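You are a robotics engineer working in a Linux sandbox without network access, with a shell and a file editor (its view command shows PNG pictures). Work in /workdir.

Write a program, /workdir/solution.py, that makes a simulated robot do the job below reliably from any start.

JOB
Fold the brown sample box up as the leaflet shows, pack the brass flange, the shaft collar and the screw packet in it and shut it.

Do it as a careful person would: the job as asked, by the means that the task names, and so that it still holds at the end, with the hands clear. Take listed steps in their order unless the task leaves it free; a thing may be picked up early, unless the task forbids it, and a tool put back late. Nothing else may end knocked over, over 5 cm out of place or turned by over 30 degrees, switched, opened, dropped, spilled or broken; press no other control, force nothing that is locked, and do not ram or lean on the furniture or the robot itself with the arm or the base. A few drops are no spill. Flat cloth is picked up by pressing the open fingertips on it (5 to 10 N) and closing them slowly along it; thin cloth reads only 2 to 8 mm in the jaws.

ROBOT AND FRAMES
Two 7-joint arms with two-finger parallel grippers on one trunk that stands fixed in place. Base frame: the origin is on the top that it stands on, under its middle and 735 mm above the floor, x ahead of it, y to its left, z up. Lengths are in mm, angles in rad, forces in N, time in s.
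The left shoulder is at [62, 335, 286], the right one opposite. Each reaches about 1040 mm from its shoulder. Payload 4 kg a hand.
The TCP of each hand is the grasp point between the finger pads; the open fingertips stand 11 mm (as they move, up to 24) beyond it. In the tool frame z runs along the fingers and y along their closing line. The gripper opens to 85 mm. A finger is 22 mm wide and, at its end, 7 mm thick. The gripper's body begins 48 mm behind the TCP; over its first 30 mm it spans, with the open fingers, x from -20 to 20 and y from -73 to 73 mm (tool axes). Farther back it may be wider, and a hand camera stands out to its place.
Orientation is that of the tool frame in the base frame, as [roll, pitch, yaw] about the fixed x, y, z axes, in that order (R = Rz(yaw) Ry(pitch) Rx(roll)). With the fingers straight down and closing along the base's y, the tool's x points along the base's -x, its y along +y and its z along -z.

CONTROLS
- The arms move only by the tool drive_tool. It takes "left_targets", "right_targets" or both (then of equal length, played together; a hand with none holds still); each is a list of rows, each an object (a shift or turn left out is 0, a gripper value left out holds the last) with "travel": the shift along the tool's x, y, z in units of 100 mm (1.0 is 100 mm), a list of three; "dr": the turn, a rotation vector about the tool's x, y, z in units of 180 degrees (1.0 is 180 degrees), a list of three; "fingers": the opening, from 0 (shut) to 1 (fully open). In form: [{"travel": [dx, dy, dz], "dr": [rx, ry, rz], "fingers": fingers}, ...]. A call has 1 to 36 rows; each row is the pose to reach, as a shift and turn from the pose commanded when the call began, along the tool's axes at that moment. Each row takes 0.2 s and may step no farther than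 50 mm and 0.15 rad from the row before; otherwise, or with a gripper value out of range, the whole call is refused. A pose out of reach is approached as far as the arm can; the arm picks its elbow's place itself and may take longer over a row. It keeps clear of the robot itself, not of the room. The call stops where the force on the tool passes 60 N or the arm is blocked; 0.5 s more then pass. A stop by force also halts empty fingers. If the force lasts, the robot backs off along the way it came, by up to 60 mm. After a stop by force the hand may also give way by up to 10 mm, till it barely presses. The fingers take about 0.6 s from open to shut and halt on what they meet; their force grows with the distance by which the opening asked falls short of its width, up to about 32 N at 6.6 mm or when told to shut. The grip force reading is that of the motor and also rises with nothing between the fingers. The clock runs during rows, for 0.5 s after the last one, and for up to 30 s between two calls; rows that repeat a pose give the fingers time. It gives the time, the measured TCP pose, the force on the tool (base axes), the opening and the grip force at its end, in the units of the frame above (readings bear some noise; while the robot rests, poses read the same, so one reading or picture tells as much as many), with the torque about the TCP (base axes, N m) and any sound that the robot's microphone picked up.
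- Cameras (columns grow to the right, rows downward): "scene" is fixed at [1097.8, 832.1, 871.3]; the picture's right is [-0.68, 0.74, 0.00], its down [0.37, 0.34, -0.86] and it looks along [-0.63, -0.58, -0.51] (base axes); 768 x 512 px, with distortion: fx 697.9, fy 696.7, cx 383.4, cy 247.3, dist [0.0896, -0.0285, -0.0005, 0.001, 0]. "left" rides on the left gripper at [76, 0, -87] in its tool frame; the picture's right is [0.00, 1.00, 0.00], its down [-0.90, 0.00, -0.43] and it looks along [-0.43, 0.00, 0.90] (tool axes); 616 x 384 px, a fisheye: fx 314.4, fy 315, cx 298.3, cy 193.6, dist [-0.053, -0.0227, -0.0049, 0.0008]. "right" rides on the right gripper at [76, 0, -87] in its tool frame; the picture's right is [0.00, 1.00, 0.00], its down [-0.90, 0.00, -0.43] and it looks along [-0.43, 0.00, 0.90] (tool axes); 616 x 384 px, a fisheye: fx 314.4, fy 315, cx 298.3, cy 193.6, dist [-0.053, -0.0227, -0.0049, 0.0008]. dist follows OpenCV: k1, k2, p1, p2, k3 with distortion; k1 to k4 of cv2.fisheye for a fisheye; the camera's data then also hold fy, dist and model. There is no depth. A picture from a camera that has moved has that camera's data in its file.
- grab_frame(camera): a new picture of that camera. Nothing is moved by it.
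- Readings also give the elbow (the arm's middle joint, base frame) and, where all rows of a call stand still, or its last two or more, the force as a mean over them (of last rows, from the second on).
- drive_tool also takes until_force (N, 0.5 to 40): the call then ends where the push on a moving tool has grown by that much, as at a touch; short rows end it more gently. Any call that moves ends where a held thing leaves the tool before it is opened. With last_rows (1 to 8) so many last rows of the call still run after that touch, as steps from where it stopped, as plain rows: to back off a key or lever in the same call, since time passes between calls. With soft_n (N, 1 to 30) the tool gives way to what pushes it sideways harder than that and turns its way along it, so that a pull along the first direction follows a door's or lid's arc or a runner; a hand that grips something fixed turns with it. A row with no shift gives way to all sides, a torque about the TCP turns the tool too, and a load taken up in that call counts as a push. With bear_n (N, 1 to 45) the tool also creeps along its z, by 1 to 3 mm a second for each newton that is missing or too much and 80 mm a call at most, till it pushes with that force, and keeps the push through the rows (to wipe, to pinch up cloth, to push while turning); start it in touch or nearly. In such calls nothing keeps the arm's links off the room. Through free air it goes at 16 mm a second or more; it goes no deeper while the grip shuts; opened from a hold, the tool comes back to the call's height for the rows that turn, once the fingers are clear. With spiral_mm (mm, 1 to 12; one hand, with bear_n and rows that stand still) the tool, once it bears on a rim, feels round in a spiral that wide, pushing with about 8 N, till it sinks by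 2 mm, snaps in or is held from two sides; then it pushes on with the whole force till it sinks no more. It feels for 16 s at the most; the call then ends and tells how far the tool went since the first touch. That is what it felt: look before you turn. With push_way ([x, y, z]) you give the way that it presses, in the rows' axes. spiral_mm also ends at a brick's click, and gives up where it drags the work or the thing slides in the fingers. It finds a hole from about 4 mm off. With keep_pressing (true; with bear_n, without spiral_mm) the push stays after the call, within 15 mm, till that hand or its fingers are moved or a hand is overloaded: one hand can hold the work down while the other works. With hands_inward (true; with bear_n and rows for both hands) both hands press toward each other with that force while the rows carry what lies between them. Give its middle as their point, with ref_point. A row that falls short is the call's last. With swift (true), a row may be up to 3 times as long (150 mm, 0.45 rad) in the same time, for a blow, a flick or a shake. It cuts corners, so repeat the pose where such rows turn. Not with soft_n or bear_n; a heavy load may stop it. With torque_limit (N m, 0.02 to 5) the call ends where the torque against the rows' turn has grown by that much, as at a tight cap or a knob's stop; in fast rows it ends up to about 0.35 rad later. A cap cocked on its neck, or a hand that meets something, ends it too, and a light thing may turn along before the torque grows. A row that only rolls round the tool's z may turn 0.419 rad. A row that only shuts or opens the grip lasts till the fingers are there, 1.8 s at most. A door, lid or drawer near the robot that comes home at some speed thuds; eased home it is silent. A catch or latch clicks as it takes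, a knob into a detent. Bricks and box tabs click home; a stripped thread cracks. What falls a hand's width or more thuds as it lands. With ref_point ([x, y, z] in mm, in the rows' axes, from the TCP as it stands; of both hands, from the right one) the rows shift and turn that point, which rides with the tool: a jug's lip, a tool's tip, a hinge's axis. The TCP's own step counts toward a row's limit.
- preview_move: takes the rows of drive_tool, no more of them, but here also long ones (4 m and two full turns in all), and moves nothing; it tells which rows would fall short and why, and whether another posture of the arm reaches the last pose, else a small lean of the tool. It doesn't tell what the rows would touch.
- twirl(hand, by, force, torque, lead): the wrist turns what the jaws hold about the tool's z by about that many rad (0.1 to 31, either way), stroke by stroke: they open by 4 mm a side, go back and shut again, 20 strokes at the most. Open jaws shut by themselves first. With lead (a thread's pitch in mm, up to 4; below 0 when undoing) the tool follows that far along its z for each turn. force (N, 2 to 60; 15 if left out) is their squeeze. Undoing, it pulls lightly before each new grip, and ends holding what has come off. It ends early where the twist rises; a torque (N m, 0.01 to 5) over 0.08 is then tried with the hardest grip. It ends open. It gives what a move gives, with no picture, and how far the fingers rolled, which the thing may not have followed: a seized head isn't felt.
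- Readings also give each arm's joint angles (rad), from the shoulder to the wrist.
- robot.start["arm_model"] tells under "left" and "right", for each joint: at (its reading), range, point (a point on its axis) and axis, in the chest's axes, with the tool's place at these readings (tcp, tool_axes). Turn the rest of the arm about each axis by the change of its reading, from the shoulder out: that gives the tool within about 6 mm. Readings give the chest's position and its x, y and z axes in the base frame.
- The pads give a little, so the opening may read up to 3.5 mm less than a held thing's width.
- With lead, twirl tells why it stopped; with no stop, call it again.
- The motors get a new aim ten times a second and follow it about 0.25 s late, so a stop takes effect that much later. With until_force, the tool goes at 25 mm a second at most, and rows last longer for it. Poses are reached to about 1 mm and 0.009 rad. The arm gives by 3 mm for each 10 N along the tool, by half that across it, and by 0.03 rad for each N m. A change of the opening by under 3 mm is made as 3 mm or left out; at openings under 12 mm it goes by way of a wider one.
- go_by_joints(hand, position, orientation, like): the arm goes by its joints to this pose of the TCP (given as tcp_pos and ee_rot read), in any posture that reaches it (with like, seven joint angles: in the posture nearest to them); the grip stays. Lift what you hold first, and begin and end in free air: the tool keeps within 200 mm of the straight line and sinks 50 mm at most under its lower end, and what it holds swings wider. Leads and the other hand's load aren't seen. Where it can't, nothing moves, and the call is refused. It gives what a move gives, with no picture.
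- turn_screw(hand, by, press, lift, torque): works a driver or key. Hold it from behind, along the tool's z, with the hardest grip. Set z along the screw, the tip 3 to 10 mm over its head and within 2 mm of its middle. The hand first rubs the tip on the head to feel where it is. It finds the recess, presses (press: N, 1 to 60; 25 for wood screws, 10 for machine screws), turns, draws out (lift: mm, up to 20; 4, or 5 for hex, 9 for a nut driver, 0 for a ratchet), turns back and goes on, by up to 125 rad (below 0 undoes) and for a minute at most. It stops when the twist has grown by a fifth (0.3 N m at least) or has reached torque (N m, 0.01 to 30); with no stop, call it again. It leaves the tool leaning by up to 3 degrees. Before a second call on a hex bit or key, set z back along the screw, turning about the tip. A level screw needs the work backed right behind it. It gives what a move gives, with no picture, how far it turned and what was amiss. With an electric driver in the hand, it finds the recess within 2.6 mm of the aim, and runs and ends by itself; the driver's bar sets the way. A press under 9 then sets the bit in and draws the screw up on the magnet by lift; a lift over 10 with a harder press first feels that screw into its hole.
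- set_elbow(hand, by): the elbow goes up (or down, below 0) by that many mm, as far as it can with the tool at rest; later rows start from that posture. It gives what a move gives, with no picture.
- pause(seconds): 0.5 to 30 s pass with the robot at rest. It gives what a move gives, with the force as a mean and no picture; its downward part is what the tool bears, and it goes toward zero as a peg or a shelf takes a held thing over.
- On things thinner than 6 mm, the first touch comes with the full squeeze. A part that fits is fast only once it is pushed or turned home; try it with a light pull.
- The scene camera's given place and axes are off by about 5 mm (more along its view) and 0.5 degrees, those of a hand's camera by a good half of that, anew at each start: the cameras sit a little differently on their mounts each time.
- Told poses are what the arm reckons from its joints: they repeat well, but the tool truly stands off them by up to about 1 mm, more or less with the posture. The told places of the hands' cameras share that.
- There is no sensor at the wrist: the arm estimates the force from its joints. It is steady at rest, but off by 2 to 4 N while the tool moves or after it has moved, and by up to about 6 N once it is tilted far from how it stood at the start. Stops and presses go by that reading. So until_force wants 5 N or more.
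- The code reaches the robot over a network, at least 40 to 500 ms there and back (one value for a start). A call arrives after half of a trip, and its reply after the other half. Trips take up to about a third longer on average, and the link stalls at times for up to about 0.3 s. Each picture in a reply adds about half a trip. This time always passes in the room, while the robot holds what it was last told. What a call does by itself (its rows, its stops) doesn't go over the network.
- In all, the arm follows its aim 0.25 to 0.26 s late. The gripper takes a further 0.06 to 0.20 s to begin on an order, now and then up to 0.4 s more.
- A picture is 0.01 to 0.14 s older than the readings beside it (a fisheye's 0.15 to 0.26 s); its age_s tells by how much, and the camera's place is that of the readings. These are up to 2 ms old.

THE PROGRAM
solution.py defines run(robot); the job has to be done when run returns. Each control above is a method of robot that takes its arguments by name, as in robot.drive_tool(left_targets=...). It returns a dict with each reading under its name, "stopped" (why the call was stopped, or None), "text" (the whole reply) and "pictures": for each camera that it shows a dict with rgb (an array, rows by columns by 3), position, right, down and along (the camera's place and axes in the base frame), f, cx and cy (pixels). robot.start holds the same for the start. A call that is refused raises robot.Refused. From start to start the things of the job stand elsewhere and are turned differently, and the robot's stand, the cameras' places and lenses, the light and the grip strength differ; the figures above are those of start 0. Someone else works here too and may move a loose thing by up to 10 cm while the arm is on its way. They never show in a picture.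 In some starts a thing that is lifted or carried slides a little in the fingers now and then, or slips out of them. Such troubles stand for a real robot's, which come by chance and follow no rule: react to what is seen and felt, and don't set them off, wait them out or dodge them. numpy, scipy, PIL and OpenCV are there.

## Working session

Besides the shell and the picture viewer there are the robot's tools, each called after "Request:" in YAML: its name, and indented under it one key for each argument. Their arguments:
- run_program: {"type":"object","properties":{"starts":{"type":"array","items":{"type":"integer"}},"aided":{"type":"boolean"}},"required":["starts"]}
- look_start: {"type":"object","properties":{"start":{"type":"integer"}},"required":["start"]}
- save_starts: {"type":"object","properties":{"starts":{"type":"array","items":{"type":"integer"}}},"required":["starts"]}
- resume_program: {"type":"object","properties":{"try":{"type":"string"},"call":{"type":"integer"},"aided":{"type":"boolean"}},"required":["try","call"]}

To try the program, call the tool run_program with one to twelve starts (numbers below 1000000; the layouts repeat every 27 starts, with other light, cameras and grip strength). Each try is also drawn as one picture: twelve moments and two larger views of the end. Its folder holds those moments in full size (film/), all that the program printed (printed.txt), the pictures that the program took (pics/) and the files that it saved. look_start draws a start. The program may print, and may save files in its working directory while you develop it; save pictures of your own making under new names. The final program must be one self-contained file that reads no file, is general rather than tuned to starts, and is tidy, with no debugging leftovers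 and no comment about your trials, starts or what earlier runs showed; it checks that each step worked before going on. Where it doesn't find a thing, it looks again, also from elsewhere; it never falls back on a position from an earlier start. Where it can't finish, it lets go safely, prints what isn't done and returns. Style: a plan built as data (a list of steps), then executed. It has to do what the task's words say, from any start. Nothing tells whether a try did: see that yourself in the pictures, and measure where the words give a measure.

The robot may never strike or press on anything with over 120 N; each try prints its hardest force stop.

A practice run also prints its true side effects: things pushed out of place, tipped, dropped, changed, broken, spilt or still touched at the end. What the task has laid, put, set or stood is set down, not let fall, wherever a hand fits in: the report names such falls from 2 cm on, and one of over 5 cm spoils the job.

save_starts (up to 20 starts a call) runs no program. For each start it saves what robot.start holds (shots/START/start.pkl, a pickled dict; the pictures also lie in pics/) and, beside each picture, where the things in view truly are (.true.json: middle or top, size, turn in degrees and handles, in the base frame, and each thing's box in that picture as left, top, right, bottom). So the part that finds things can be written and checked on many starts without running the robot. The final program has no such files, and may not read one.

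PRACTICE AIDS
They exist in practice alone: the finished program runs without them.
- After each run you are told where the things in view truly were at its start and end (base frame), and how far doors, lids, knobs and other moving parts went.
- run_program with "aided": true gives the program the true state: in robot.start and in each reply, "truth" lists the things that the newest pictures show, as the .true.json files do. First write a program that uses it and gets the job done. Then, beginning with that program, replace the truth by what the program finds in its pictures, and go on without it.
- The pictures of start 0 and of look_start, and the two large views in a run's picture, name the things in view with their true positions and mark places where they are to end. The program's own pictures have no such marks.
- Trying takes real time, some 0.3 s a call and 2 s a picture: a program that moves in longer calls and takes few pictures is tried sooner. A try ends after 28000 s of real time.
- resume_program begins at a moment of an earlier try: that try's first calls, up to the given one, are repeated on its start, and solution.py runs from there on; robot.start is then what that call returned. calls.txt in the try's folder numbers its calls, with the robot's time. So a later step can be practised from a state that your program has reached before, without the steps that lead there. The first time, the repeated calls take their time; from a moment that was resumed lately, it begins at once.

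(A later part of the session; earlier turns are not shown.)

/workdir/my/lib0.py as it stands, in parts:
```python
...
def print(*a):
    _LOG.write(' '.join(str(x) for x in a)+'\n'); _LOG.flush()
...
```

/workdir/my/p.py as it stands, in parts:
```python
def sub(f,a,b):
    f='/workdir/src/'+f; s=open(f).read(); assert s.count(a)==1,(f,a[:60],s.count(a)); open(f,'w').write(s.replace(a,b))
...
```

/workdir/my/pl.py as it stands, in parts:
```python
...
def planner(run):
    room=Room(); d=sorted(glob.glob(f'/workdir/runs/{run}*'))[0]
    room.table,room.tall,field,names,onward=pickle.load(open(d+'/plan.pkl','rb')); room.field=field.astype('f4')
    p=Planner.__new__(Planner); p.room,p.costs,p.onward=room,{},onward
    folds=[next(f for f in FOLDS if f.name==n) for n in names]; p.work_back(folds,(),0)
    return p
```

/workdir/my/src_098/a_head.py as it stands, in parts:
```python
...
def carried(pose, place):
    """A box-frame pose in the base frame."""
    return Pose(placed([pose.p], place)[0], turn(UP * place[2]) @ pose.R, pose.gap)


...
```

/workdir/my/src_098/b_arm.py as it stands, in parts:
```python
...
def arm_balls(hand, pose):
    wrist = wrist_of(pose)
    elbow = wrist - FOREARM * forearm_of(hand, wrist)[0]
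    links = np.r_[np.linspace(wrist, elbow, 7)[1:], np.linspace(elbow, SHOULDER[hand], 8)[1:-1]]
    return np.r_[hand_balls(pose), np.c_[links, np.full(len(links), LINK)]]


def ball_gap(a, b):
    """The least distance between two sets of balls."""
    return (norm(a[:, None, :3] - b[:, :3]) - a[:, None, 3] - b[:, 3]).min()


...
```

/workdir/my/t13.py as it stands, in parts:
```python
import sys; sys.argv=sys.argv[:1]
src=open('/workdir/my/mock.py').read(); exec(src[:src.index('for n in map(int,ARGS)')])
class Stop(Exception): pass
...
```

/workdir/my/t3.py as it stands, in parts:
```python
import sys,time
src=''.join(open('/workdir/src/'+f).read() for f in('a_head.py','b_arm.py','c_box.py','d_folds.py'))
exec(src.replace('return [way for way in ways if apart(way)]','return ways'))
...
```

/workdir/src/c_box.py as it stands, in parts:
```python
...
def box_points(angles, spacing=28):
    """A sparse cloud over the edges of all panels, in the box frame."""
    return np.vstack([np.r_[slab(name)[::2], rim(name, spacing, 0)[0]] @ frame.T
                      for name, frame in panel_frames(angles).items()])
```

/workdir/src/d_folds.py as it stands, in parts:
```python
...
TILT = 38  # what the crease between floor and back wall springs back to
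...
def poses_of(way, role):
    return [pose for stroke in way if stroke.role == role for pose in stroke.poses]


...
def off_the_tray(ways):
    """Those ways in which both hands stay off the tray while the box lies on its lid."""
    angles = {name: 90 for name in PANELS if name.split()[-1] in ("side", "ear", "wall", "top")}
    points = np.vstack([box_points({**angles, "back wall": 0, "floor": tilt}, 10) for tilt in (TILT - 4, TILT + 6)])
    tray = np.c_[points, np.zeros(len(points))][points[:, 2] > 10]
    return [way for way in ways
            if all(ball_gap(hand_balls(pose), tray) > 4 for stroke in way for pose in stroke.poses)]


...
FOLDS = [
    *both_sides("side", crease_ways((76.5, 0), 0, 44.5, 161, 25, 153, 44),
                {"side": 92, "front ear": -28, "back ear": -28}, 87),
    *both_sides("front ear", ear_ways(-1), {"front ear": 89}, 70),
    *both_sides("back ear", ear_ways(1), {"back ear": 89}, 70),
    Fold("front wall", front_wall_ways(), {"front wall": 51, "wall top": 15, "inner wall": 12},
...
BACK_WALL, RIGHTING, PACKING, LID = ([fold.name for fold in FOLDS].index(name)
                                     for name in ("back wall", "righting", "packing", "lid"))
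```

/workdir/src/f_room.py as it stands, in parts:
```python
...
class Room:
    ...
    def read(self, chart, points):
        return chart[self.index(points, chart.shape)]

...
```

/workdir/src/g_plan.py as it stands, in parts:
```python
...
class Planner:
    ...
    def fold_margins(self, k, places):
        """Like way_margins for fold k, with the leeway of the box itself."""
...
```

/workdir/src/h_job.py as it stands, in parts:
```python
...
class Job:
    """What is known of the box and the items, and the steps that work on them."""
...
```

```bash
cd /workdir && cat src/dev.py my/mock.py my/sum.sh my/chk.py
```

```text
# ---- dev hooks
import pickle, time
np.set_printoptions(precision=1, suppress=True, linewidth=200)
LOG=open('log.txt','w'); REC=[]; TRUTH={}; D={'step':'','calls':0,'t0':time.time()}
def log(*a): print(*a,file=LOG,flush=True)
def short(n): return ''.join(w[0] for w in n.split())
class Spy:
    def __init__(s,r): s._r=r; s.Refused=r.Refused; s.start=r.start
    def __getattr__(s,n):
        def f(**k):
            r=getattr(s._r,n)(**k); D['calls']+=1; D['t']=r.get('t',D.get('t'))
            if n=='grab_frame':
                D['truth']=r.get('truth') or []
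                for t in D['truth']: TRUTH[t['name'].replace('brown sample box ','')]=t
            else:
                if r['stopped']: log('   STOP',D['calls'],n,r['stopped'][:90])
                if 'short by' in r['text']: log('   SHORT',D['calls'],[l for l in r['text'].split('\n') if 'short by' in l][0][:160])
                if 'heard' in r['text']: log('   HEARD',D['calls'],[l for l in r['text'].split('\n') if 'heard' in l][0][:80])
                if n=='set_elbow': D['elbows']=D.get('elbows',0)+1
                if n=='go_by_joints': log('  ',n,k['hand'],np.round(r[k['hand']+'_joint angles'],2).tolist())
                for h in HANDS:
                    q=np.array(r[h+'_joint angles'])
                    if h+'_targets' in k:
                        if q[1]<0.03 or abs(q[6])>2.9 or abs(q[4])>2.6 or abs(q[2])>1.3: log('   JOINTS',D['calls'],h,q.round(2).tolist())
                        D['fmax']=max(D.get('fmax',0),norm(np.array(r[h+'_wrist_force'])))
            return r
        return f
def true_angles(): return {n:t['now'] for n,t in TRUTH.items() if 'now' in t}
_view=Job.view
def view(s,c):
    v=_view(s,c); v.n=len(REC); D['views']=D.get('views',[])[-1:]+[v]
    REC.append(dict(camera=c,pic={k:x for k,x in v.picture.items() if k!='rgb'},jpg=cv2.imencode('.png',v.picture['rgb'])[1],truth=D['truth'],step=D['step'],place=s.place,angles=dict(s.angles),items=dict(s.items),mounts={k:m.copy() for k,m in s.mounts.items()},balls=v.in_the_way,tints=dict(s.tints),call=D['calls']))
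    return v
Job.view=view
def err(s):
    b=TRUTH.get('brown sample box')
    return np.r_[s.place[:2]-b['centre'][:2],wrap(s.place[2]-b['yaw'])] if b else ''
_fit=fit_box
def fit_box(*a,**k):
    f=_fit(*a,**k); D['fits']=D.get('fits','')+f' {len(f.found)}/{len(f.missed)}/{f.spread:.2f}'; return f
def wrap_method(name,after):
    f=getattr(Job,name)
    def g(s,*a):
        r=f(s,*a); after(s,r,*a); return r
    g.__name__=name; setattr(Job,name,g)
def fits(): return D.pop('fits','')
wrap_method('locate',lambda s,r,v,*sh: log('  loc',D['calls'],f'v{len(REC)-1}',s.place,'err',err(s),f'moved {r:.1f}',fits()))
wrap_method('find',lambda s,r,n,v=(): log('  find',D['calls'],f'v{len(REC)-1}',n[6:],r,'err',r[:2]-TRUTH[n]['centre'][:2] if n in TRUTH else '',wrap(2*(r[2]-TRUTH[n]['yaw']+90))/2 if 'pack' in n and n in TRUTH else ''))
wrap_method('calibrate',lambda s,r: log('  cal',s.place,'err',err(s),fits(),s.mounts['left'].round(2).tolist(),s.mounts['right'].round(2).tolist()))
wrap_method('survey',lambda s,r: log('  survey',s.place,'err',err(s),fits()))
wrap_method('bring',lambda s,r,k: log('  way',D['calls'],[w is r[0] for w in s.planner.folds[k].ways].index(True),r[1],'margin %.0f'%s.planner.fold_margins(k,s.place[None]).max()))
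_fold=Job.fold
def fold(s,k):
    try: _fold(s,k)
    finally: log('  true',{short(n):int(a) for n,a in true_angles().items() if abs(a)>2},'\n  mine',{short(n):int(a) for n,a in s.angles.items()},'fmax %.0f'%D.pop('fmax',0))
Job.fold=fold
_grip=Arms.grip
def grip(s,h,g):
    r=_grip(s,h,g)
    if g==0: log('  grip',D['calls'],h,r,s.reply[h+'_gripper_force'],tip_of(s.measured(h)),s.reply[h+'_wrist_force'])
    return r
Arms.grip=grip
def before(name,text):
    f=getattr(Job,name)
    def g(s,*a): log('  '+name,D['calls'],text(s,*a)); return f(s,*a)
    setattr(Job,name,g)
before('transfer',lambda s,n,g,a,b,fl=0:f'{n[6:]} {g.hand} lean {g.lean} w {g.width} {a} -> {b}')
_gone=Job.box_is_gone
def gone(s,*hs):
    r=_gone(s,*hs); e=[find_edges(v,s.place,s.angles,4) for v in D['views'][-len(hs):]]
    if r or len(hs)>1: log('  gone' if r else '  there',D['calls'],f'v{len(REC)-1}',[(len(x.panel),len(x.missed)) for x in e],err(s),[tip_of(s.arms.told[h]) for h in HANDS if len(s.arms.load[h])])
    return r
Job.box_is_gone=gone
before('slide',lambda s,sl:f'{sl.hand} {sl.grip.p[0]:.0f} n={len(sl.places)} -> {sl.places[-1]}')
before('drag',lambda s,w:f'{w}'); before('shove',lambda s,w:f'{w:.0f}')
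_drive=Arms.drive
def drive(s,h,rows,o):
    n=_drive(s,h,rows,o); m=s.measured(h); d=m.p-rows[-1].p; a=norm(Rotation.from_matrix(m.R.T@rows[-1].R).as_rotvec(degrees=True))
    if tip_of(m)[2]>80 and (norm(d)>1 or a>.7): log('  mine sync',D['calls'],h,d,'%.1f'%a)
    return n
Arms.drive=drive
_perform=Job.perform
def perform(s,hands,st):
    A=s.arms; de=[norm(A.reply[h+'_elbow']-(wrist_of(A.measured(h))-FOREARM*forearm_of(h,wrist_of(A.measured(h)))[0])) for h in HANDS]
    if len(st)==1 and max(de)>45: log('  elbows',np.round(de))
    return _perform(s,hands,st)
Job.perform=perform
STATES={}
def staged(i,what,f):
    def g(job,*a):
        D['step']=what; log(f"{what} [call {D['calls']} t={D.get('t',0):.0f} real={time.time()-D['t0']:.0f}]")
        STATES[D['calls']]=pickle.dumps((i,{k:v for k,v in job.__dict__.items() if k not in('room','arms','planner','overviews')},{h:tuple(p) for h,p in job.arms.told.items()},D.get('plan'),TRUTH))
        pickle.dump(STATES,open('states.pkl','wb'))
        if what==STOP_AT: raise SystemExit
        try: r=getattr(job,f.__name__)(*a)
        except Trouble as e: log('  TROUBLE',D['calls'],str(e)[:90]); raise
        if f.__name__=='lay_out':
            p=job.planner; pickle.dump((job.room.table.astype('f4'),job.room.tall.astype('f4'),job.room.field.astype('f2'),[f.name for f in p.folds],p.onward),open('plan.pkl','wb'))
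        return r
    return g
STOP_AT=None
PLAN=[(w,staged(i,w,f),*a) for i,(w,f,*a) in enumerate(PLAN)]
_run=run
def run(robot):
    try: _run(Spy(robot))
    except SystemExit: pass
    finally: pickle.dump(REC,open('rec.pkl','wb'))
def resume0(robot,run,v,call):
    r=pickle.load(open(f'/workdir/runs/{run}/rec.pkl','rb'))[v]; j=Job(Spy(robot)); j.place,j.angles,j.items=r['place'],r['angles'],r['items']; j.mounts.update(r['mounts']); j.note_things(); D['calls']=call; return j
def resume(robot,run,call,replan=False):
    i,state,told,plan,truth=pickle.loads(pickle.load(open(f'/workdir/runs/{run}/states.pkl','rb'))[call]); TRUTH.update(truth)
    j=Job(Spy(robot)); j.__dict__.update(state); j.arms.told={h:Pose(*p) for h,p in told.items()}; D['calls']=call; D['plan']=plan or run; j.note_things()
    j.room.table,j.room.tall,field,names,onward=pickle.load(open(f"/workdir/runs/{D['plan']}/plan.pkl",'rb')); j.room.field=field.astype('f4')
    p=j.planner=Planner.__new__(Planner); p.room,p.costs,p.onward=j.room,{},onward
    folds=[next(f for f in FOLDS if f.name==n) for n in names[:8]]+FOLDS[8:]; p.work_back(folds,(),0)
    if replan:
        class P2(Planner):
            def __init__(s,room,f,place,cost): p.work_back(folds,range(max(2,min(i-4,PACKING)),LID),p.work_back(folds,[LID],np.zeros(len(PLACES)))+cost)
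        old=Planner; globals()['Planner']=P2; j.lay_out(); globals()['Planner']=old; j.planner=p
    return j,i
def go_on(run_name,call,stop=None,replan=False):
    def run(robot):
        global Job,PLAN,STOP_AT
        j,i=resume(robot,run_name,call,replan); Job=lambda r:j; PLAN=PLAN[i:]; STOP_AT=stop
        try: _run(None)
        except SystemExit: pass
        finally: pickle.dump(REC,open('rec.pkl','wb'))
    return run
def ang(): return ' '.join(f'{short(n)}={a:.0f}' for n,a in true_angles().items() if abs(a)>.4)
def tplace(): b=TRUTH['brown sample box']; return np.r_[b['centre'][:2],b['yaw']]
def watch(j,k,fine=(),upto=None,pick=None):
    ways=FOLDS[k].ways; m=way_margins(j.room,ways,j.place[None])[...,0]; i,w=pick or np.unravel_index(np.argmax(m.clip(None,14)),m.shape)
    way=ways[i]; A=j.arms; hands={'work':HANDS[w],'hold':HANDS[1-w]}; j.hover(hands,way); log(FOLDS[k].name,len(ways),i,w,'%.0f'%m.max())
    play(j,hands,way[:upto],fine); return hands
def play(j,hands,way,fine=()):
    A=j.arms; old={}
    for n,st in enumerate(way):
        h=hands[st.role]; P=[carried(p,j.place) for p in st.poses]
        for part in ([[p] for p in P] if n in fine else [P]):
            try: A.move(h,part,st.step)
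            except Trouble as e: log('TROUBLE',str(e)[:60])
            F=turn(-UP*j.place[2])@A.reply[h+'_wrist_force']; o=A.reply[h+'_opening']; t=in_box_frame(tip_of(A.measured(h)),j.place)
            if not st.press:
                j.view(hands['work']); now={short(a):round(b) for a,b in true_angles().items()}; now['|']=str(tplace().astype(int))
                log(f"#{D['calls']} s{n}{st.role[0]} v{len(REC)-1}",t.round().astype(int),'F',F.round().astype(int),f'o{o:.0f}',' '.join(f'{a}={b}' for a,b in now.items() if old.get(a,0)!=b)); old=now
        if st.press: A.press(h,st.press); j.view(h) if n else 0; log('  pressed',in_box_frame(tip_of(A.measured(h)),j.place),A.reply[h+'_wrist_force'],ang() if n else '')
        if st.dwell: A.wait(st.dwell)
def saving(f):
    def run(robot):
        try: f(robot)
        finally: pickle.dump(REC,open('rec.pkl','wb'))
    return run
TRIES=6

def quick(j,hands,way,off=(0,0),see=()):
    A=j.arms; place=within((*off,0),j.place)
    for n,st in enumerate(way):
        h=hands[st.role]
        try: A.move(h,[carried(p,place) for p in st.poses],st.step)
        except Trouble as e: log('TROUBLE',str(e)[:60])
        if st.press: A.press(h,st.press)
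        F=turn(-UP*j.place[2])@A.reply[h+'_wrist_force']; o=A.reply[h+'_opening']; t=in_box_frame(tip_of(A.measured(h)),place)
        if n in see: j.view(hands['work'])
        log(f"s{n}{st.role[0]}",t.round().astype(int),'F',F.round().astype(int),f'o{o:.0f}',' '.join(w for w in ang().split() if w[:2] in SHOW) if n in see else '')
        if st.dwell: A.wait(st.dwell)
SHOW=('fw','wt','iw')

KEYS=('bw','l','lf','llw','rlw')
def tr(): return ' '.join(f"{short(n)}={t['now']:.0f}" for n,t in TRUTH.items() if 'now' in t and short(n) in KEYS and t in D['truth'])+' box '+str(np.array(TRUTH['brown sample box']['centre']))
def steps(j,hands,way,every={},cam='work'):
    A=j.arms
    for n,st in enumerate(way):
        h=hands[st.role]; P=[carried(p,j.place) for p in st.poses]; e=every.get(n,99)
        for part in [P[i:i+e] for i in range(0,len(P),e)]:
            try: A.move(h,part,st.step)
            except Trouble as x: log('TROUBLE',str(x)[:60])
            F=turn(-UP*j.place[2])@A.reply[h+'_wrist_force']; t=in_box_frame(tip_of(A.measured(h)),j.place)
            if n in every: j.view(hands[cam]); log(f"#{D['calls']} s{n}{st.role[0]} v{len(REC)-1}",t.round().astype(int),'F',F.round().astype(int),tr())
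        if st.press: A.press(h,st.press)
        if st.dwell: A.wait(st.dwell)
import sys; ARGS=sys.argv[1:]; sys.argv=sys.argv[:1]
exec(open('/workdir/my/t5.py').read())
def real_room(n):
    for d in sorted(glob.glob('/workdir/runs/0[789]*_start*/rec.pkl'))[::-1]:
        run=d.split('/')[-2]
        if int(run.split('start')[1])%27!=n or not open(d.replace('rec.pkl','log.txt')).read().startswith('unfold'): continue
        R=rec(run)
        if len(R)<7 or R[6]['place'] is None: continue
        room=Room(); room.learn([V(r) for r in R[:6]],R[6]['place']); return room
    print('(fake)',end=''); return fake_room(n)
class Mock:
    class Refused(Exception): pass
    def __init__(s,n):
        s.start=pickle.load(open(f'/workdir/shots/{n}/start.pkl','rb')); s.r=dict(s.start); s.calls=s.rows=s.pics=0; s.width=None; s.high=0
    def out(s): s.calls+=1; return dict(s.r,text='heard: click',stopped=None)
    def drive_tool(s,**k):
        for h in HANDS:
            if h+'_targets' in k:
                R=Rotation.from_euler('xyz',s.r[h+'_ee_rot']).as_matrix(); p=np.array(s.r[h+'_tcp_pos']); t=k[h+'_targets'][-1]; s.rows+=len(k[h+'_targets'])
                p=p+R@np.array(t['travel'])*100; R=R@turn(np.array(t['dr'])*180)
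                s.r[h+'_tcp_pos']=p; s.r[h+'_ee_rot']=Rotation.from_matrix(R).as_euler('xyz'); s.r[h+'_opening']=max(t['fingers']*85,s.width or 0)
                w=wrist_of(Pose(p,R,0)); s.r[h+'_elbow']=w-FOREARM*forearm_of(h,w)[0]; s.r[h+'_joint angles']=[0,.3,0,1,0,1,0]; s.high=max(s.high,s.job.arms.told[h].p[2]*0+tip_of(Pose(p,R,s.width or 0))[2] if len(s.job.arms.load[h]) else 0)
        return s.out()
    def pause(s,**k): return s.out()
    set_elbow=pause
class MJ(Job):
    def view(s,c): s.arms.robot.pics+=1
    def survey(s):
        s.overview(0); T=things(s.n); b=T['brown sample box']; s.place=np.array([*b['centre'][:2],b['yaw']]); r=real_room(s.n); s.room.__dict__.update(r.__dict__)
        for n in ITEMS: s.items[n]=np.array([*T[n]['centre'][:2],T[n]['yaw']-90 if 'packet' in n else 0])
        s.note_things()
    def box_is_gone(s,*h):
        if len(h)>1: print('@',*[tip_of(s.arms.told[k]._replace(gap=40)).astype(int) for k in HANDS if len(s.arms.load[k])],end='',sep='')
    def calibrate(s): s.look_round(1); s.look_round(0)
    def lay_out(s):
        f=f'/tmp/plan{s.n}.pkl'
        if os.path.exists(f): s.planner=pickle.load(open(f,'rb')); s.planner.room=s.room
        else:
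            Job.lay_out(s); s.planner.room=None; pickle.dump(s.planner,open(f,'wb')); s.planner.room=s.room
    def locate(s,v): s.angles={**s.angles,**s.bending[1]}; s.bending={},{}; s.note_things(); return 0
    def find(s,n,v=()):
        if s.tg is not None and s.tg[1]: s.items[n]=s.tg[0]
        if s.tg is not None: s.tg[1]=True
        s.note_things(); return s.items[n]
    def transfer(s,n,g,a,b,fl=0):
        print(f' <{n[6:9]} {g.hand[0]} lean{np.degrees(np.arccos(-g.pose.R[2,2])):.0f} {b[:2].astype(int) if not fl else "box"}>',end=''); s.arms.robot.width=g.width; s.tg=[b,False]
        try: Job.transfer(s,n,g,a,b,fl)
        finally: s.arms.robot.width=None; s.tg=None
    def slide(s,sl): print(' slide',sl.places[-1].astype(int),end=''); Job.slide(s,sl)
    def drag(s,w): print(' drag',w.astype(int),end=''); return Job.drag(s,w)
    def shove(s,w): print(' shove',int(w),end=''); return Job.shove(s,w)
_route=Arms.route
def route(s,h,a,g,*x,**k):
    t=time.time(); r=_route(s,h,a,g,*x,**k); g=g[0]
    if r and time.time()-t>1.5: print(' (%.0fs)'%(time.time()-t),end='')
    def d(p): return f'{tip_of(p).astype(int)} b{bearing_of(h,p):.0f} r{norm((wrist_of(p)-SHOULDER[h])[:2]):.0f} roll{roll_of(h,p):.0f} lean{np.degrees(np.arccos(-p.R[2,2])):.0f}'
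    if r is None and os.environ.get('V'): print('\n   FAIL',h,'load',len(s.load[h]),d(a),s.leeway(h,[a]).astype(int),'->',d(g),s.leeway(h,[g]).astype(int),'direct',s.leeway(h,glide(h,a,g)).astype(int),'top',s.leeway(h,over_the_top(h,a,g)).astype(int),[int(s.leeway(h,[p])[1]) for p in over_the_top(h,a,g)],'other',tip_of(s.told[OTHER[h]]).astype(int),'%.1fs'%(time.time()-t))
    if r and len(s.load[h]): s.robot.high=max(s.robot.high,max(tip_of(p._replace(gap=40))[2] for p in r))
    return r
Arms.route=route
search_box=lambda v,a,around,*r: np.array(around)
for n in map(int,ARGS):
    t=time.time(); m=Mock(n); j=MJ(m); j.n=n; m.job=j; j.tg=None; print(n,end=':')
    for name,f,*a in PLAN:
        try: getattr(j,f.__name__)(*a)
        except Trouble as e: print(' !!',name,e,end=''); break
    print(' | high %.0f'%m.high,m.calls,m.rows,m.pics,'%.0fs'%(time.time()-t),flush=True)
for d in /workdir/runs/$1_*; do echo "=== $(basename $d)"; grep -v -E "^  (loc|find|cal|survey|way|mine)|^(unfold|find the|check the|choose)|JOINTS" $d/log.txt | sed -e "s/[{}',]//g; s/: /=/g; s/  */ /g; s/real=[0-9]*//; s/^fold the //" | cut -c1-${2:-130}; done
import sys,glob,cv2,numpy as np,os
runs=sorted(glob.glob(f'/workdir/runs/{sys.argv[1]}_start*'))
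def strip(d):
    P=sorted(glob.glob(d+'/pics/*.png'),key=lambda p:int(os.path.basename(p).split('_')[0]))
    ims=[cv2.imread(P[i]) for i in (-5,-4,-2,-1)]
    ims=[cv2.resize(i[:,40:-40],None,fx=.8,fy=.8,interpolation=cv2.INTER_AREA) for i in ims]
    cv2.putText(ims[0],d.split('start')[1],(5,22),0,.8,(0,255,255),2)
    return np.hstack(ims)
for k in range(0,len(runs),4):
    cv2.imwrite(f'/workdir/my/chk{k//4}.png',np.vstack([strip(d) for d in runs[k:k+4]]))
```

```bash
cd /workdir && cat my/p.py && python - <<'E'
import sys; sys.path.insert(0,'my')
from p import *
sub('d_folds.py','''    points = np.vstack([box_points({**angles, "back wall": 0, "floor": tilt}, 10) for tilt in (TILT - 4, TILT + 6)])
''','''    points = np.vstack([box_points({**angles, "back wall": 0, "floor": TILT + more}, 10) for more in (-4, 6)])
''')
E
sh my/mk.sh dev.py; head -20 my/t5.py; (timeout 280 python my/mock.py 19 > /tmp/m1.txt 2>&1 &) ; timeout 280 python my/mock.py 2 > /tmp/m2.txt 2>&1; sleep 5; cat /tmp/m1.txt /tmp/m2.txt
```

```text
def sub(f,a,b):
    f='/workdir/src/'+f; s=open(f).read(); assert s.count(a)==1,(f,a[:60],s.count(a)); open(f,'w').write(s.replace(a,b))
def between(f,a,z,b):
    f='/workdir/src/'+f; s=open(f).read(); assert s.count(a)==1,(f,a,s.count(a)); i=s.index(a); j=s.index(z,i); open(f,'w').write(s[:i]+b+s[j:])
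exec(open('/workdir/my/ld.py').read())
def fake_room(s,edge=None):
    T=things(s); r=Room(); X,Y=r.cells[...,0],r.cells[...,1]; B=T['brown sample box']['yaw']<0
    table=(X<(500 if B else edge or 310))&(X>(-120 if B else -260))&(Y>-600)&(Y<(400 if B else 560))
    tall=np.zeros_like(table)
    if B:
        L=T.get('leaflet',{'centre':[400,-350],'yaw':-90}); q=(r.cells-[*L['centre'][:2],0])@turn(UP*L['yaw']); tall=(abs(q[...,0])<210)&(abs(q[...,1])<97)
    else: tall=(X<-70)&(Y>160)&(Y<580)
    r.table=-distance_to(table); r.tall=distance_to(tall)
    r.field=np.minimum(r.field,np.maximum(r.tall[...,None].astype('f4'),r.heights-TALLEST)); r.tall=np.minimum(r.tall,FARTHEST-X)
    return r
def show(P,place):
    for k,f in enumerate(P.folds):
        for sl in P.slides(k,place):
            place=sl.places[-1]; print(' [',sl.hand,len(sl.places),place.astype(int),end=']')
        m=P.fold_margins(k,place[None]); print('',''.join(w[0] for w in f.name.split()),'%.0f'%m.max(),end=';')
    print()
if __name__=='__main__':
  for s in map(int,sys.argv[1:]):
    t=time.time(); r=fake_room(s); b=things(s)["brown sample box"]; place=np.array([*b["centre"][:2],b["yaw"]]); P=Planner(r,FOLDS,place)
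2: <col l lean10 [330 380]> <fla l lean40 [290 480]> drag [ 20 -20] slide [260  60  20] slide [200  80  40] slide [220  60  60] slide [200  20 -10] <fla l lean0 box>@[344 228  25]@[162  43  62] <col l lean0 box>@[325 244  20]@[244  29  58] <pac l lean0 box>@[117 -73  18]@[195  -3  55] !! shut the lid the hands are in each other's way | high 62 290 2193 92 73s
```

```bash
cd /workdir && cat /tmp/m1.txt; cat src/f_room.py; nproc
```

```text
# ---------------------------------------------------------------------------------- the room

CELL = 5
FREE_AIR = 80.0  # fingertips this high bear on nothing, so the hand is where it was told to be
REARMOST, FARTHEST = -230.0, 500.0  # the hands stay between these, as a wall may stand beyond either
TALLEST = 275.0  # no thing on the table is taller


def disc(diameter):
    return cv2.getStructuringElement(cv2.MORPH_ELLIPSE, (diameter // CELL | 1,) * 2)


def distance_to(mask):
    """Distance from each cell to the masked ones, below 0 within them."""
    if not mask.any():
        return np.full(mask.shape, 999.0)
    return (ndimage.distance_transform_edt(mask == 0) - ndimage.distance_transform_edt(mask)) * CELL


class Room:
    """The table, the robot's fixed parts and whatever stands tall, as maps of distances."""

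    def __init__(self):
        self.cells = at_height(table_cells(CELL), 0)
        self.heights = np.arange(0, 500, CELL, dtype="f4")
        self.table = self.tall = np.full(self.cells.shape[:2], 999.0)
        ahead = (self.cells[..., :1] + 0 * self.heights).astype("f4")
        self.field = np.minimum(FARTHEST - ahead, ahead - REARMOST)
        for *centre, radius in ROBOT:
            level = (norm(self.cells[..., :2] - centre[:2])[..., None]**2).astype("f4")
            np.minimum(self.field, np.sqrt(level + (self.heights - centre[2])**2) - radius, out=self.field)

    def learn(self, views, blank):
        """Map the table round the flat blank. What hides much of it from every side stands tall."""
        def well_filled(counts):
            full = counts > 0.3 * counts.max()
            return np.logical_or.accumulate(full) & np.logical_or.accumulate(full[::-1])[::-1]

        plain = [is_plain_table(view.colours(self.cells)).astype("u1") for view in views]
        seen = np.max([cv2.morphologyEx(mask, cv2.MORPH_OPEN, disc(25)) for mask in plain], 0)
        bare = seen | cv2.morphologyEx(self.mask(box_points({}), [blank]), cv2.MORPH_CLOSE, disc(130))
        labels = ndimage.label(bare)[0]
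        top = seen & (labels == self.read(labels, placed([(0, 0, 0)], blank)))
        rectangle = np.outer(well_filled(top.sum(1)), well_filled(top.sum(0)))  # leaves out glare on the floor
        hull = cv2.convexHull(np.argwhere(top & rectangle)[:, ::-1].astype("i4"))
        self.table = -distance_to(cv2.fillConvexPoly(np.zeros_like(seen), hull, 1))
        hidden = (1 - bare) & rectangle & (self.field[..., 0] > 25)
        self.tall = distance_to(hidden & (distance_to(cv2.morphologyEx(hidden, cv2.MORPH_OPEN, disc(90))) < 20))
        beside, above = self.tall[..., None].astype("f4"), self.heights - TALLEST
        self.field = np.minimum(self.field, np.maximum(beside, above))
        self.tall = np.minimum(self.tall, FARTHEST - self.cells[..., 0])

    def index(self, points, shape):
        corner = self.cells[0, 0]
        return tuple(np.clip(((points[..., k] - corner[k]) / CELL + 0.5).astype(int), 0, size - 1)
                     for k, size in enumerate(shape))

    def read(self, chart, points):
        return chart[self.index(points, chart.shape)]

    def mask(self, points, places):
        """The cells that these box-frame points cover at any of the places."""
        mask = np.zeros(self.cells.shape[:2], "u1")
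        mask[self.index(placed(points, places), mask.shape)] = 1
        return mask

    def margin(self, hand, poses, places):
        """For each place: the least leeway of the hand at these poses, in reach and in the room."""
        frames = thinned(np.array([np.r_[wrist_of(p), 150 * p.R[:, 0], 150 * p.R[:, 2]] for p in poses]), 24)
        balls = thinned(np.vstack([hand_balls(pose) for pose in poses]), 14)
        wrists, turns = placed(frames[:, :3], places), places * (0, 0, 1)
        margin = reach_margin(hand, wrists, placed(frames[:, 3:6] / 150, turns),
                              placed(frames[:, 6:] / 150, turns)).min(1)
        for some in (balls[first::4] for first in range(4)):
            live = margin > -20
            gaps = self.read(self.field, placed(some[:, :3], places[live])) - some[:, 3]
            margin[live] = np.minimum(margin[live], gaps.min(1))
        along = forearm_of(hand, wrists[live])[0]
        gaps = [self.read(self.field, wrists[live] - along * back).min(1) - LINK for back in (80, 160, 240)]
        margin[live] = np.min([margin[live], *gaps], 0)
        return margin


def thinned(rows, spacing):
    """One row of each cluster of rows that lie within about spacing of each other."""
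    return rows[np.unique((rows / spacing).round(), axis=0, return_index=True)[1]]


# ------------------------------------------------------------------------------------ moving

REACH, ROOM, EDGE, THINGS, ARM = range(5)  # the kinds of leeway
AT_EASE = {hand: upright(hand, 35 * SIDE[hand], OVERHEAD, 35 * SIDE[hand]) for hand in HANDS}


class Arms:
    """Moves the hands and keeps track of what they were last told."""

    def __init__(self, robot, room):
        self.robot, self.room, self.reply = robot, room, robot.start
        self.told = {hand: self.measured(hand) for hand in HANDS}
        self.dice, self.clicks = np.random.default_rng(0), 0
        self.things = np.array([(0, 0, -999.0, 0)])  # balls over the box and the items
        self.load = {hand: np.zeros((0, 4)) for hand in HANDS}  # balls over what it holds, tool frame

    def measured(self, hand):
        axes = Rotation.from_euler("xyz", self.reply[hand + "_ee_rot"]).as_matrix()
        gap = float(np.clip(self.reply[hand + "_opening"], 0, 85))
        return Pose(np.array(self.reply[hand + "_tcp_pos"], float), axes, gap)

    def call(self, control, **arguments):
        try:
            self.reply = getattr(self.robot, control)(**arguments)
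        except self.robot.Refused as refusal:
            raise Trouble(f"{control} was refused: {refusal}")
        self.clicks += "".join(re.findall("heard.*", self.reply["text"])).count("click")

    def move(self, hand, poses, step=46.0, **options):
        """Straight lines through the poses, in rows of at most step mm."""
        rows, last = [], self.told[hand]
        for pose in poses:
            spin = Rotation.from_matrix(last.R.T @ pose.R).as_rotvec(degrees=True)
            count = int(np.ceil(max(norm(pose.p - last.p) / step, norm(spin) / 8.5, 1) - 1e-6))
            for part in np.arange(1, count + 1) / count:
                rows.append(Pose(last.p + (pose.p - last.p) * part, last.R @ turn(spin * part), pose.gap))
            last = pose
        if rows:
            self.move(hand, rows[self.drive(hand, rows[:36], options):], step, **options)

    def drive(self, hand, rows, options):
        """One call; gives the number of rows done. Card that slides out of the fingers is no fault."""
        start = self.told[hand]
        targets = [{"travel": (start.R.T @ (row.p - start.p) / 100).tolist(),
                    "dr": (Rotation.from_matrix(start.R.T @ row.R).as_rotvec() / np.pi).tolist(),
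                    "fingers": float(np.clip(row.gap / 85, 0, 1))} for row in rows]
        self.call("drive_tool", **{hand + "_targets": targets}, **options)
        reached, stopped = self.measured(hand)._replace(gap=rows[-1].gap), self.reply["stopped"]
        drifted = tip_of(rows[-1])[2] > FREE_AIR and norm(reached.p - rows[-1].p) > 1
        astray = stopped or drifted or "bear_n" in options or "short by" in self.reply["text"]
        self.told[hand] = reached if astray else rows[-1]
        if stopped and "left the tool" in stopped and not len(self.load[hand]):
            return int(re.search(r"row (\d+)", stopped)[1]) - 1
        if stopped and "until_force" not in options:
            raise Trouble(f"the {hand} hand was stopped: {stopped}")
        return len(rows)

    def grip(self, hand, gap):
        self.move(hand, [self.told[hand]._replace(gap=gap)])
        return self.reply[hand + "_opening"]

    def press(self, hand, force):
        """Bear straight down and keep that push until this hand is moved."""
        pose = self.told[hand]
        self.move(hand, [pose] * 6, bear_n=force, keep_pressing=True, push_way=(pose.R.T @ -UP).tolist())

    def lower(self, hand, depth):
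        """Lower the load by depth, or until it touches."""
        self.move(hand, [raised(self.told[hand], -depth)], step=4, until_force=12)

    def set_down(self, hand, depth):
        self.lower(hand, depth)
        self.load[hand] = np.zeros((0, 4))
        self.move(hand, [self.told[hand]._replace(gap=min(self.measured(hand).gap + 9, 85))] * 3)

    def wait(self, seconds):
        self.call("pause", seconds=seconds)

    def picture(self, camera):
        return self.robot.grab_frame(camera=camera)["pictures"][camera]

    def balls(self, hand, pose=None, load=None):
        pose, load = pose or self.told[hand], self.load[hand] if load is None else load
        return np.r_[arm_balls(hand, pose), np.c_[pose.p + load[:, :3] @ pose.R.T, load[:, 3]]]

    def leeway(self, hand, poses, load=None):
        """Least distances along the poses, one for each kind of leeway; only a load minds the table's edge."""
        load = self.load[hand] if load is None else load
        balls = np.vstack([self.balls(hand, pose, load) for pose in poses])
        frames = np.array([(wrist_of(pose), pose.R[:, 0], pose.R[:, 2]) for pose in poses])
        low = balls[balls[:, 2] <= max(balls[:, 2].min(), self.things[:, 2].max() + 60)]
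        off_base = balls[norm(balls[:, :2] - SHOULDER[hand][:2]) > 130 * (balls[:, 3] == LINK)]
        edge = self.room.read(self.room.table, np.array([tip_of(pose) for pose in poses])).min() - 15
        return np.array([reach_margin(hand, *frames.swapaxes(0, 1)).min(),
                         (self.room.read(self.room.field, off_base) - off_base[:, 3]).min(),
                         edge if len(load) else 999,
                         ball_gap(low, self.things), ball_gap(balls, self.balls(OTHER[hand]))])

    def route(self, hand, start, goals, edge=8, things=10):
        """Poses to one of the goals that are as clear of everything as the ends are, or None.

        Where the straight way is barred, trees of paths grow from both ends until they meet.
        """
        needed = np.min([self.leeway(hand, [start]), self.leeway(hand, goals), (6, 12, edge, things, 20)], 0) - 2
        if self.leeway(hand, goals)[ARM] < -5:
            return None

        def clear(first, poses):
            return (self.leeway(hand, with_halves(first, poses)) >= needed).all()

        def grow(tree, target, most=None):
            offsets = (np.array([numbers for numbers, _ in tree]) - posture(hand, target)) * (1, 1, 1, 2, 4, 4)
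            path = tree[np.argmin(norm(offsets))][1]
            for pose in glide(hand, path[-1], target)[:most]:
                if not clear(path[-1], [pose]):
                    break
                path = path + [pose]
                tree.append((posture(hand, pose), path))
            return path

        def straightened(path):
            cuts = ((k, glide(hand, path[0], path[k])) for k in range(len(path) - 1, 0, -1))
            k, poses = next((k, poses) for k, poses in cuts if k == 1 or clear(path[0], poses))
            return poses + (straightened(path[k:]) if k < len(path) - 1 else [])

        def first_clear(ways):
            return next((poses for poses in ways if clear(start, poses)), None)

        straight = first_clear(glide(hand, start, goal) for goal in goals[:20])
        if straight:
            return straight
        ahead, back = ([(posture(hand, pose), [pose]) for pose in roots] for roots in ([start], goals))
        for count, numbers in enumerate(self.postures(hand, start, goals[0])):
            first, second = (ahead, back) if count % 2 else (back, ahead)
            there = grow(first, posed(hand, numbers, goals[0].gap), 3)
            met = grow(second, there[-1])
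            if met[-1] is there[-1]:
                path = there + met[-2::-1]
                return straightened(path if first is ahead else path[::-1])
        detours = [over_the_top(hand, start, goal, roll) for goal, roll in product(goals[:20], (None, 90, -90))]
        return first_clear(sorted(detours, key=len))

    def postures(self, hand, start, goal):
        """Random postures to steer by. A load stays low for as long as there is hope."""
        lowest = min(start.p[2], goal.p[2])
        numbers = self.dice.uniform((-250, -650, lowest, -150, -35, -35),
                                    (500, 650, OVERHEAD + 20, 150, 35, 35), (1000, 6))
        if len(self.load[hand]):
            numbers[:200, 4:] = posture(hand, goal)[4:]
            numbers[:700, 2] = lowest + np.repeat((0, 12, 30), (200, 300, 200))
        return numbers

    def way_to(self, hand, start, goal, things=10):
        """A route; if need be with the other hand out of the way, and beyond the table's edge."""
        route = self.route(hand, start, [goal], things=things)
        if not route:
            self.retire()
            route = self.route(hand, start if len(self.load[hand]) else self.told[hand], [goal], -200, things)
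        if not route:
            raise Trouble(f"no free way for the {hand} hand")
        return route

    def travel(self, hand, goal):
        """Through free air to goal. The other hand steps aside if it is in the way."""
        self.make_room(hand, [goal], 0)
        direct = glide(hand, self.told[hand], goal)
        if self.leeway(hand, direct)[ARM] < -60:
            self.make_room(hand, direct, 20)
        self.move(hand, self.way_to(hand, self.told[hand], goal))
        self.raise_elbow(hand)

    def arrive(self, hand, goal):
        self.travel(hand, goal)
        if norm(self.told[hand].p - goal.p) > 8:
            raise Trouble(f"the {hand} hand fell short")

    def make_room(self, hand, poses, gap, load=None):
        """Take the other hand aside if it is nearer than gap to these poses of this one."""
        other, busy = OTHER[hand], np.vstack([self.balls(hand, pose, load) for pose in poses])
        now = self.told[other]
        if ball_gap(busy, self.balls(other)) >= gap:
            return
        rests = [upright(other, bearing * SIDE[other], z, np.clip(roll_of(other, now), -90, 90), radius)
                 for bearing, z, radius in product(range(-40, 61, 20), (150, OVERHEAD), (290, 380))]
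        rests = [rest._replace(gap=now.gap) for rest in rests if self.leeway(other, [rest]).min() > 10]
        gaps = np.array([ball_gap(busy, self.balls(other, rest)) for rest in rests])
        rests = [rest for rest, apart in zip(rests, gaps) if apart >= min(gap + 60, gaps.max())]
        route = rests and self.route(other, now, sorted(rests, key=lambda rest: norm(rest.p - now.p)))
        self.move(other, route or [])

    def retire(self):
        """Take the empty hands high up to their own sides; whichever is free to go goes first."""
        for hand in HANDS * 2:
            if not len(self.load[hand]) and norm(self.told[hand].p - AT_EASE[hand].p) > 20:
                self.move(hand, self.route(hand, self.told[hand], [AT_EASE[hand]]) or [])

    def raise_elbow(self, hand):
        """The arm picks its elbow's place itself; bring it back to where the routes assume it."""
        wrist = wrist_of(self.told[hand])
        for _ in range(3):
            if norm(wrist - FOREARM * forearm_of(hand, wrist)[0] - self.reply[hand + "_elbow"]) > 45:
                self.call("set_elbow", hand=hand, by=300)

    def unfold(self, hand):
        """From the start posture to the one that all strokes assume: elbow up and leaning forward."""
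        pose = self.told[hand]
        self.move(hand, [raised(pose, max(0, OVERHEAD - pose.p[2]))])
        self.travel(hand, upright(hand, bearing_of(hand, pose), OVERHEAD, roll_of(hand, pose)))
        self.travel(hand, AT_EASE[hand])
        joints = self.reply[hand + "_joint angles"]
        if joints[1] < 0 or abs(joints[2]) > 0.3:
            self.call("go_by_joints", hand=hand, position=self.reply[hand + "_tcp_pos"],
                      orientation=self.reply[hand + "_ee_rot"], like=[-0.6, 0.1, 0, 1.7, 0, 1.3, -0.6])
            self.told[hand] = self.measured(hand)
2
```

```bash
cd /workdir && cat src/a_head.py src/b_arm.py; V=1 timeout 280 python my/mock.py 2
```

```text
"""Fold the brown sample box, pack the flange, the collar and the screw packet, and shut it.

Lengths are in mm, angles in degrees. The box frame has its origin under the middle of the box's
floor, x toward one side wall and y toward the lid. Every fold is written down as hand strokes in
that frame; the box is then placed where both arms can make these strokes. PLAN, at the end of
the file, lists the steps.
"""
import re
from collections import namedtuple
from itertools import product, takewhile

import cv2
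import numpy as np
from scipy import ndimage, sparse
from scipy.optimize import least_squares
from scipy.sparse.csgraph import dijkstra
from scipy.spatial.transform import Rotation

HANDS = ("left", "right")
OTHER = {"left": "right", "right": "left"}
SIDE = {"left": 1, "right": -1}
UP = np.array([0.0, 0.0, 1.0])


class Trouble(Exception):
    """Something did not go as meant; the step may be tried again."""


# ---------------------------------------------------------------------------------- geometry

Pose = namedtuple("Pose", "p R gap")  # TCP, tool axes, opening of the fingers


def sin(deg):
    return np.sin(np.radians(deg))


def cos(deg):
    return np.cos(np.radians(deg))


def wrap(deg):
    return (deg + 180) % 360 - 180


def heading(deg):
    """The level unit vector of this azimuth."""
    return np.stack([cos(deg), sin(deg), np.zeros_like(deg, float)], -1)


def azimuth(v):
    return np.degrees(np.arctan2(v[..., 1], v[..., 0]))


def dot(a, b):
    return np.einsum("...i,...i->...", a, b)


def norm(v):
    return np.sqrt(dot(v, v))


def turn(vector):
    """Rotation matrix of a rotation vector in degrees."""
    return Rotation.from_rotvec(np.radians(vector)).as_matrix()


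def placed(points, place):
    """Box-frame points (n, 3) in the base frame, for one place (x, y, yaw) or an array of them."""
    place = np.asarray(place, float)
    yaw = place[..., 2]
    axes = np.stack([heading(yaw), heading(yaw + 90), UP + 0 * place, place * (1, 1, 0)], -2)
    return np.c_[points, np.ones(len(points))] @ axes


def at_height(points, z):
    """The same x and y, at height z."""
    return np.concatenate([points[..., :2], np.full(points.shape[:-1] + (1,), float(z))], -1)


def carried(pose, place):
    """A box-frame pose in the base frame."""
    return Pose(placed([pose.p], place)[0], turn(UP * place[2]) @ pose.R, pose.gap)


def aim(camera, toward=0.0, lean=0.0):
    """Tool axes with the fingers down, the camera to one side and the wrist leaning to another."""
    upright = np.column_stack([heading(camera), heading(camera - 90), -UP])
    return turn(heading(toward + 90) * lean) @ upright


def finger_reach(gap):
    """How far the fingertips stand beyond the TCP."""
    return 24 - 13 * (gap / 85) ** 2.2


def tip(x, y, z, R, edge=(0, 0), gap=0.0):
    """The pose that puts a point of the fingertips' end plane (edge: its tool x, y) at x, y, z."""
    return Pose(np.array([x, y, z], float) - R @ [edge[0], edge[1], finger_reach(gap)], R, gap)


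def raised(pose, by):
    return pose._replace(p=pose.p + UP * by)


def tip_of(pose):
    """The middle of the fingertips' end plane."""
    return pose.p + pose.R[:, 2] * finger_reach(pose.gap)


def mirrored(pose):
    """The same pose at the other side of the box."""
    flip = np.diag([-1.0, 1, 1])
    return Pose(flip @ pose.p, flip @ pose.R @ np.diag([1.0, -1, 1]), pose.gap)


def grid(*axes):
    return np.stack(np.meshgrid(*axes, indexing="ij"), -1).astype(float)


# -------------------------------------------------------------------------------------- arms

SHOULDER = {"left": np.array([60.0, 330, 286]), "right": np.array([60.0, -330, 286])}
UPPER_ARM, FOREARM, WRIST_TO_TCP, LINK = 421.0, 314.0, 309.5, 52.0
NEAREST_WRIST, FARTHEST_WRIST, MOST_ROLL = 252.0, 700.0, 155.0
OVERHEAD = 320.0  # a hand this high passes over everything on the table


def wrist_of(pose):
    return pose.p - WRIST_TO_TCP * pose.R[:, 2]


def forearm_of(hand, wrist):
    """Direction from the raised elbow to the wrist, and the elbow's axis."""
    span = wrist - SHOULDER[hand]
    length = norm(span)
    bend = np.arccos(np.clip((FOREARM**2 + length**2 - UPPER_ARM**2) / (2 * FOREARM * length), -1, 1))
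    slope = (np.arcsin(span[..., 2] / length) - bend)[..., None]
    return np.cos(slope) * heading(azimuth(span)) + np.sin(slope) * UP, heading(azimuth(span) + 90)


def least_radius(wrist_height):
    """How far out a wrist this high must be for the upper arm to lean forward."""
    under_elbow = SHOULDER["left"][2] + UPPER_ARM - 3 - wrist_height
    return 46 + np.sqrt(np.maximum(FOREARM**2 - under_elbow**2, 0))


def reach_margin(hand, wrist, camera, fingers):
    """How far (about in mm) the arm stays from its limits; camera, fingers: the tool's x and z."""
    span = wrist - SHOULDER[hand]
    length = norm(span)
    along, axis = forearm_of(hand, wrist)
    outward = np.cross(along, axis)
    straight = camera - (dot(camera, along) / (1 + dot(fingers, along)))[..., None] * (along + fingers)
    twist = np.degrees(np.arctan2(dot(straight, axis), dot(straight, outward)))
    bend = np.degrees(np.arccos(np.clip(dot(fingers, along), -1, 1)))
    swivel = np.degrees(np.arctan2(-dot(fingers, axis), np.abs(dot(fingers, outward))))
    roll = np.maximum(np.abs(twist), np.abs(twist - swivel * np.minimum(1, bend / 20)))
    return np.min([length - NEAREST_WRIST, FARTHEST_WRIST - length, MOST_ROLL - roll, 108 - bend,
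                   160 - np.abs(azimuth(span)), norm(span[..., :2]) - least_radius(wrist[..., 2]) + 15], 0)


def hand_balls(pose):
    """Balls (x, y, z, radius) that cover the hand up to the wrist."""
    half, end = pose.gap / 2, finger_reach(pose.gap)
    balls = [(0, 0, -62, 26), (0, 0, -105, 39), (0, 0, -150, 41), (0, 0, -200, 41), (0, 0, -250, 44),
             (0, 0, -WRIST_TO_TCP, 58), (-40, 0, -101, 23), (80, 0, -101, 26), (48, 0, -112, 15)]
    for s in (-1, 1):
        balls += [(0, s * (half + 3), end - 8, 10), (0, s * (half + 4), end - 25, 12),
                  (0, s * (half + 13), end - 46, 20), (0, s * (41 + half / 4), -50, 24),
                  (57, s * 22, -153, 26)]
    balls = np.array(balls, float)
    balls[:, :3] = pose.p + balls[:, :3] @ pose.R.T
    return balls


def arm_balls(hand, pose):
    wrist = wrist_of(pose)
    elbow = wrist - FOREARM * forearm_of(hand, wrist)[0]
    links = np.r_[np.linspace(wrist, elbow, 7)[1:], np.linspace(elbow, SHOULDER[hand], 8)[1:-1]]
    return np.r_[hand_balls(pose), np.c_[links, np.full(len(links), LINK)]]


def ball_gap(a, b):
    """The least distance between two sets of balls."""
    return (norm(a[:, None, :3] - b[:, :3]) - a[:, None, 3] - b[:, 3]).min()


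def posture(hand, pose):
    """A pose as the wrist's x and y from the shoulder, the TCP's z, the roll and two leans."""
    span = wrist_of(pose) - SHOULDER[hand]
    tilt = np.cross(-UP, pose.R[:, 2])
    tilt *= np.degrees(np.arccos(np.clip(-pose.R[2, 2], -1, 1))) / max(norm(tilt), 1e-9)
    camera = azimuth((turn(-tilt) @ pose.R)[:, 0])
    return np.r_[span[:2], pose.p[2], wrap(camera - azimuth(span)), (turn(-UP * camera) @ tilt)[:2]]


def posed(hand, numbers, gap, radius=280):
    """The pose of a posture, with the wrist kept at least radius off the shoulder."""
    R = turn(UP * (azimuth(numbers) + numbers[3])) @ turn([*numbers[4:], 0]) @ aim(0)
    radius = max(norm(numbers[:2]), radius, least_radius(numbers[2] - WRIST_TO_TCP * R[2, 2]))
    wrist = SHOULDER[hand] + radius * heading(azimuth(numbers))
    return Pose(at_height(wrist + WRIST_TO_TCP * R[:, 2], numbers[2]), R, gap)


def glide(hand, start, goal):
    """Poses from start to goal that keep the wrist off the shoulder and never wind it up."""
    a, b = posture(hand, start), posture(hand, goal)
    swing, radius = azimuth(b) - azimuth(a), min(norm(a[:2]), norm(b[:2]), 280)
    if abs(swing) > 120:
        midway = posed(hand, np.r_[heading(azimuth(a) + swing / 2)[:2], (a + b)[2:] / 2], goal.gap, radius)
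        return glide(hand, start, midway) + glide(hand, midway, goal)
    length = max(norm((b - a)[:3]) + abs(swing), 5.6 * (abs(swing + b[3] - a[3]) + norm((b - a)[4:])))
    return [posed(hand, row, goal.gap, radius) for row in np.linspace(a, b, int(length / 42) + 2)[1:-1]] + [goal]


def with_halves(start, poses):
    """The poses after start and those halfway between them, so that no thin wall is missed."""
    return [pose for a, b in zip([start, *poses], poses) for pose in (b._replace(p=(a.p + b.p) / 2), b)]


def over_the_top(hand, start, goal, roll=None):
    """Up, across (at this roll, if one is given) and down."""
    tops = np.array([posture(hand, raised(pose, OVERHEAD + 5 - pose.p[2])) for pose in (start, goal)])
    if roll is not None:
        tops[:, 3] = roll
    a, b = (posed(hand, top, goal.gap) for top in tops)
    return glide(hand, start, a) + glide(hand, a, b) + glide(hand, b, goal)


def upright(hand, bearing, z, roll, radius=0):
    """A pose with open fingers pointing down, at this bearing from the shoulder."""
    radius = max(radius, least_radius(z + WRIST_TO_TCP))
    return Pose(at_height(SHOULDER[hand] + radius * heading(bearing), z), aim(bearing + roll), 85.0)


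def bearing_of(hand, pose):
    return azimuth(wrist_of(pose) - SHOULDER[hand])


def roll_of(hand, pose):
    """How far the camera is turned from facing away from the shoulder."""
    return wrap(azimuth(pose.R[:, 0]) - bearing_of(hand, pose))
2: <col l lean10 [330 380]> <fla l lean40 [290 480]> drag [ 20 -20] slide [260  60  20] slide [200  80  40] slide [220  60  60] slide [200  20 -10] <fla l lean0 box>@[344 228  25]@[162  43  62] <col l lean0 box>@[325 244  20]@[244  29  58] <pac l lean0 box>@[117 -73  18]@[195  -3  55] !! shut the lid the hands are in each other's way | high 62 290 2193 92 35s
```

```bash
cd /workdir && cat /tmp/m1.txt; cat > /tmp/d1.py <<'E'
import sys
src=open('/workdir/my/mock.py').read().replace("for n in map(int,ARGS):","""
_h=Job.hover
def hv(s,hands,way):
    try: _h(s,hands,way)
    except Trouble:
        goals = {hand: carried(poses_of(way, role)[0], s.place) for role, hand in hands.items()}
        print('\\n',hands,s.place,[w is way for w in FOLDS[LID].ways],s.planner.fold_margins(LID,s.place[None])[...,0],{h:(g.p,s.arms.told[h].p) for h,g in goals.items()}, ball_gap(*[arm_balls(h,g) for h,g in goals.items()])); raise
Job.hover=hv
for n in map(int,ARGS):""")
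exec(src)
E
timeout 280 python /tmp/d1.py 2
```

```text
19: <fla r lean40 [ 310 -420]> drag [158  50] drag [95 30] drag [32 10] slide [260 -40 160] slide [220 -60 120] slide [ 200  -20 -170] <fla r lean0 box> (3s)@[ 323 -275   27]@[243 -29  62] <col r lean20 box> (3s)@[ 326 -157   26]@[155 -45  61] <pac l lean10 box>@[218 101  19]@[195   7  56] !! shut the lid the hands are in each other's way | high 66 294 2316 91 87s
2: <col l lean10 [330 380]> <fla l lean40 [290 480]> drag [ 20 -20] slide [260  60  20] slide [200  80  40] slide [220  60  60] slide [200  20 -10] <fla l lean0 box>@[344 228  25]@[162  43  62] <col l lean0 box> (2s)@[325 244  20]@[244  29  58] <pac l lean0 box>@[117 -73  18]@[195  -3  55]
 {'hold': 'left', 'work': 'right'} [200.  20. -10.] [False, False, False, False] [[ -63.1  -18.2]
 [ -63.1   13.3]
 [-163.2  -45.8]
 [-163.2  -56.2]] {'left': (array([152.4, -45.6, 165. ]), array([328.9, 555.6, 320. ])), 'right': (array([273.2, 226.4, 193.2]), array([273.2, 226.4, 193.2]))} -27.95145662202289
 !! shut the lid the hands are in each other's way | high 62 290 2193 92 31s
```

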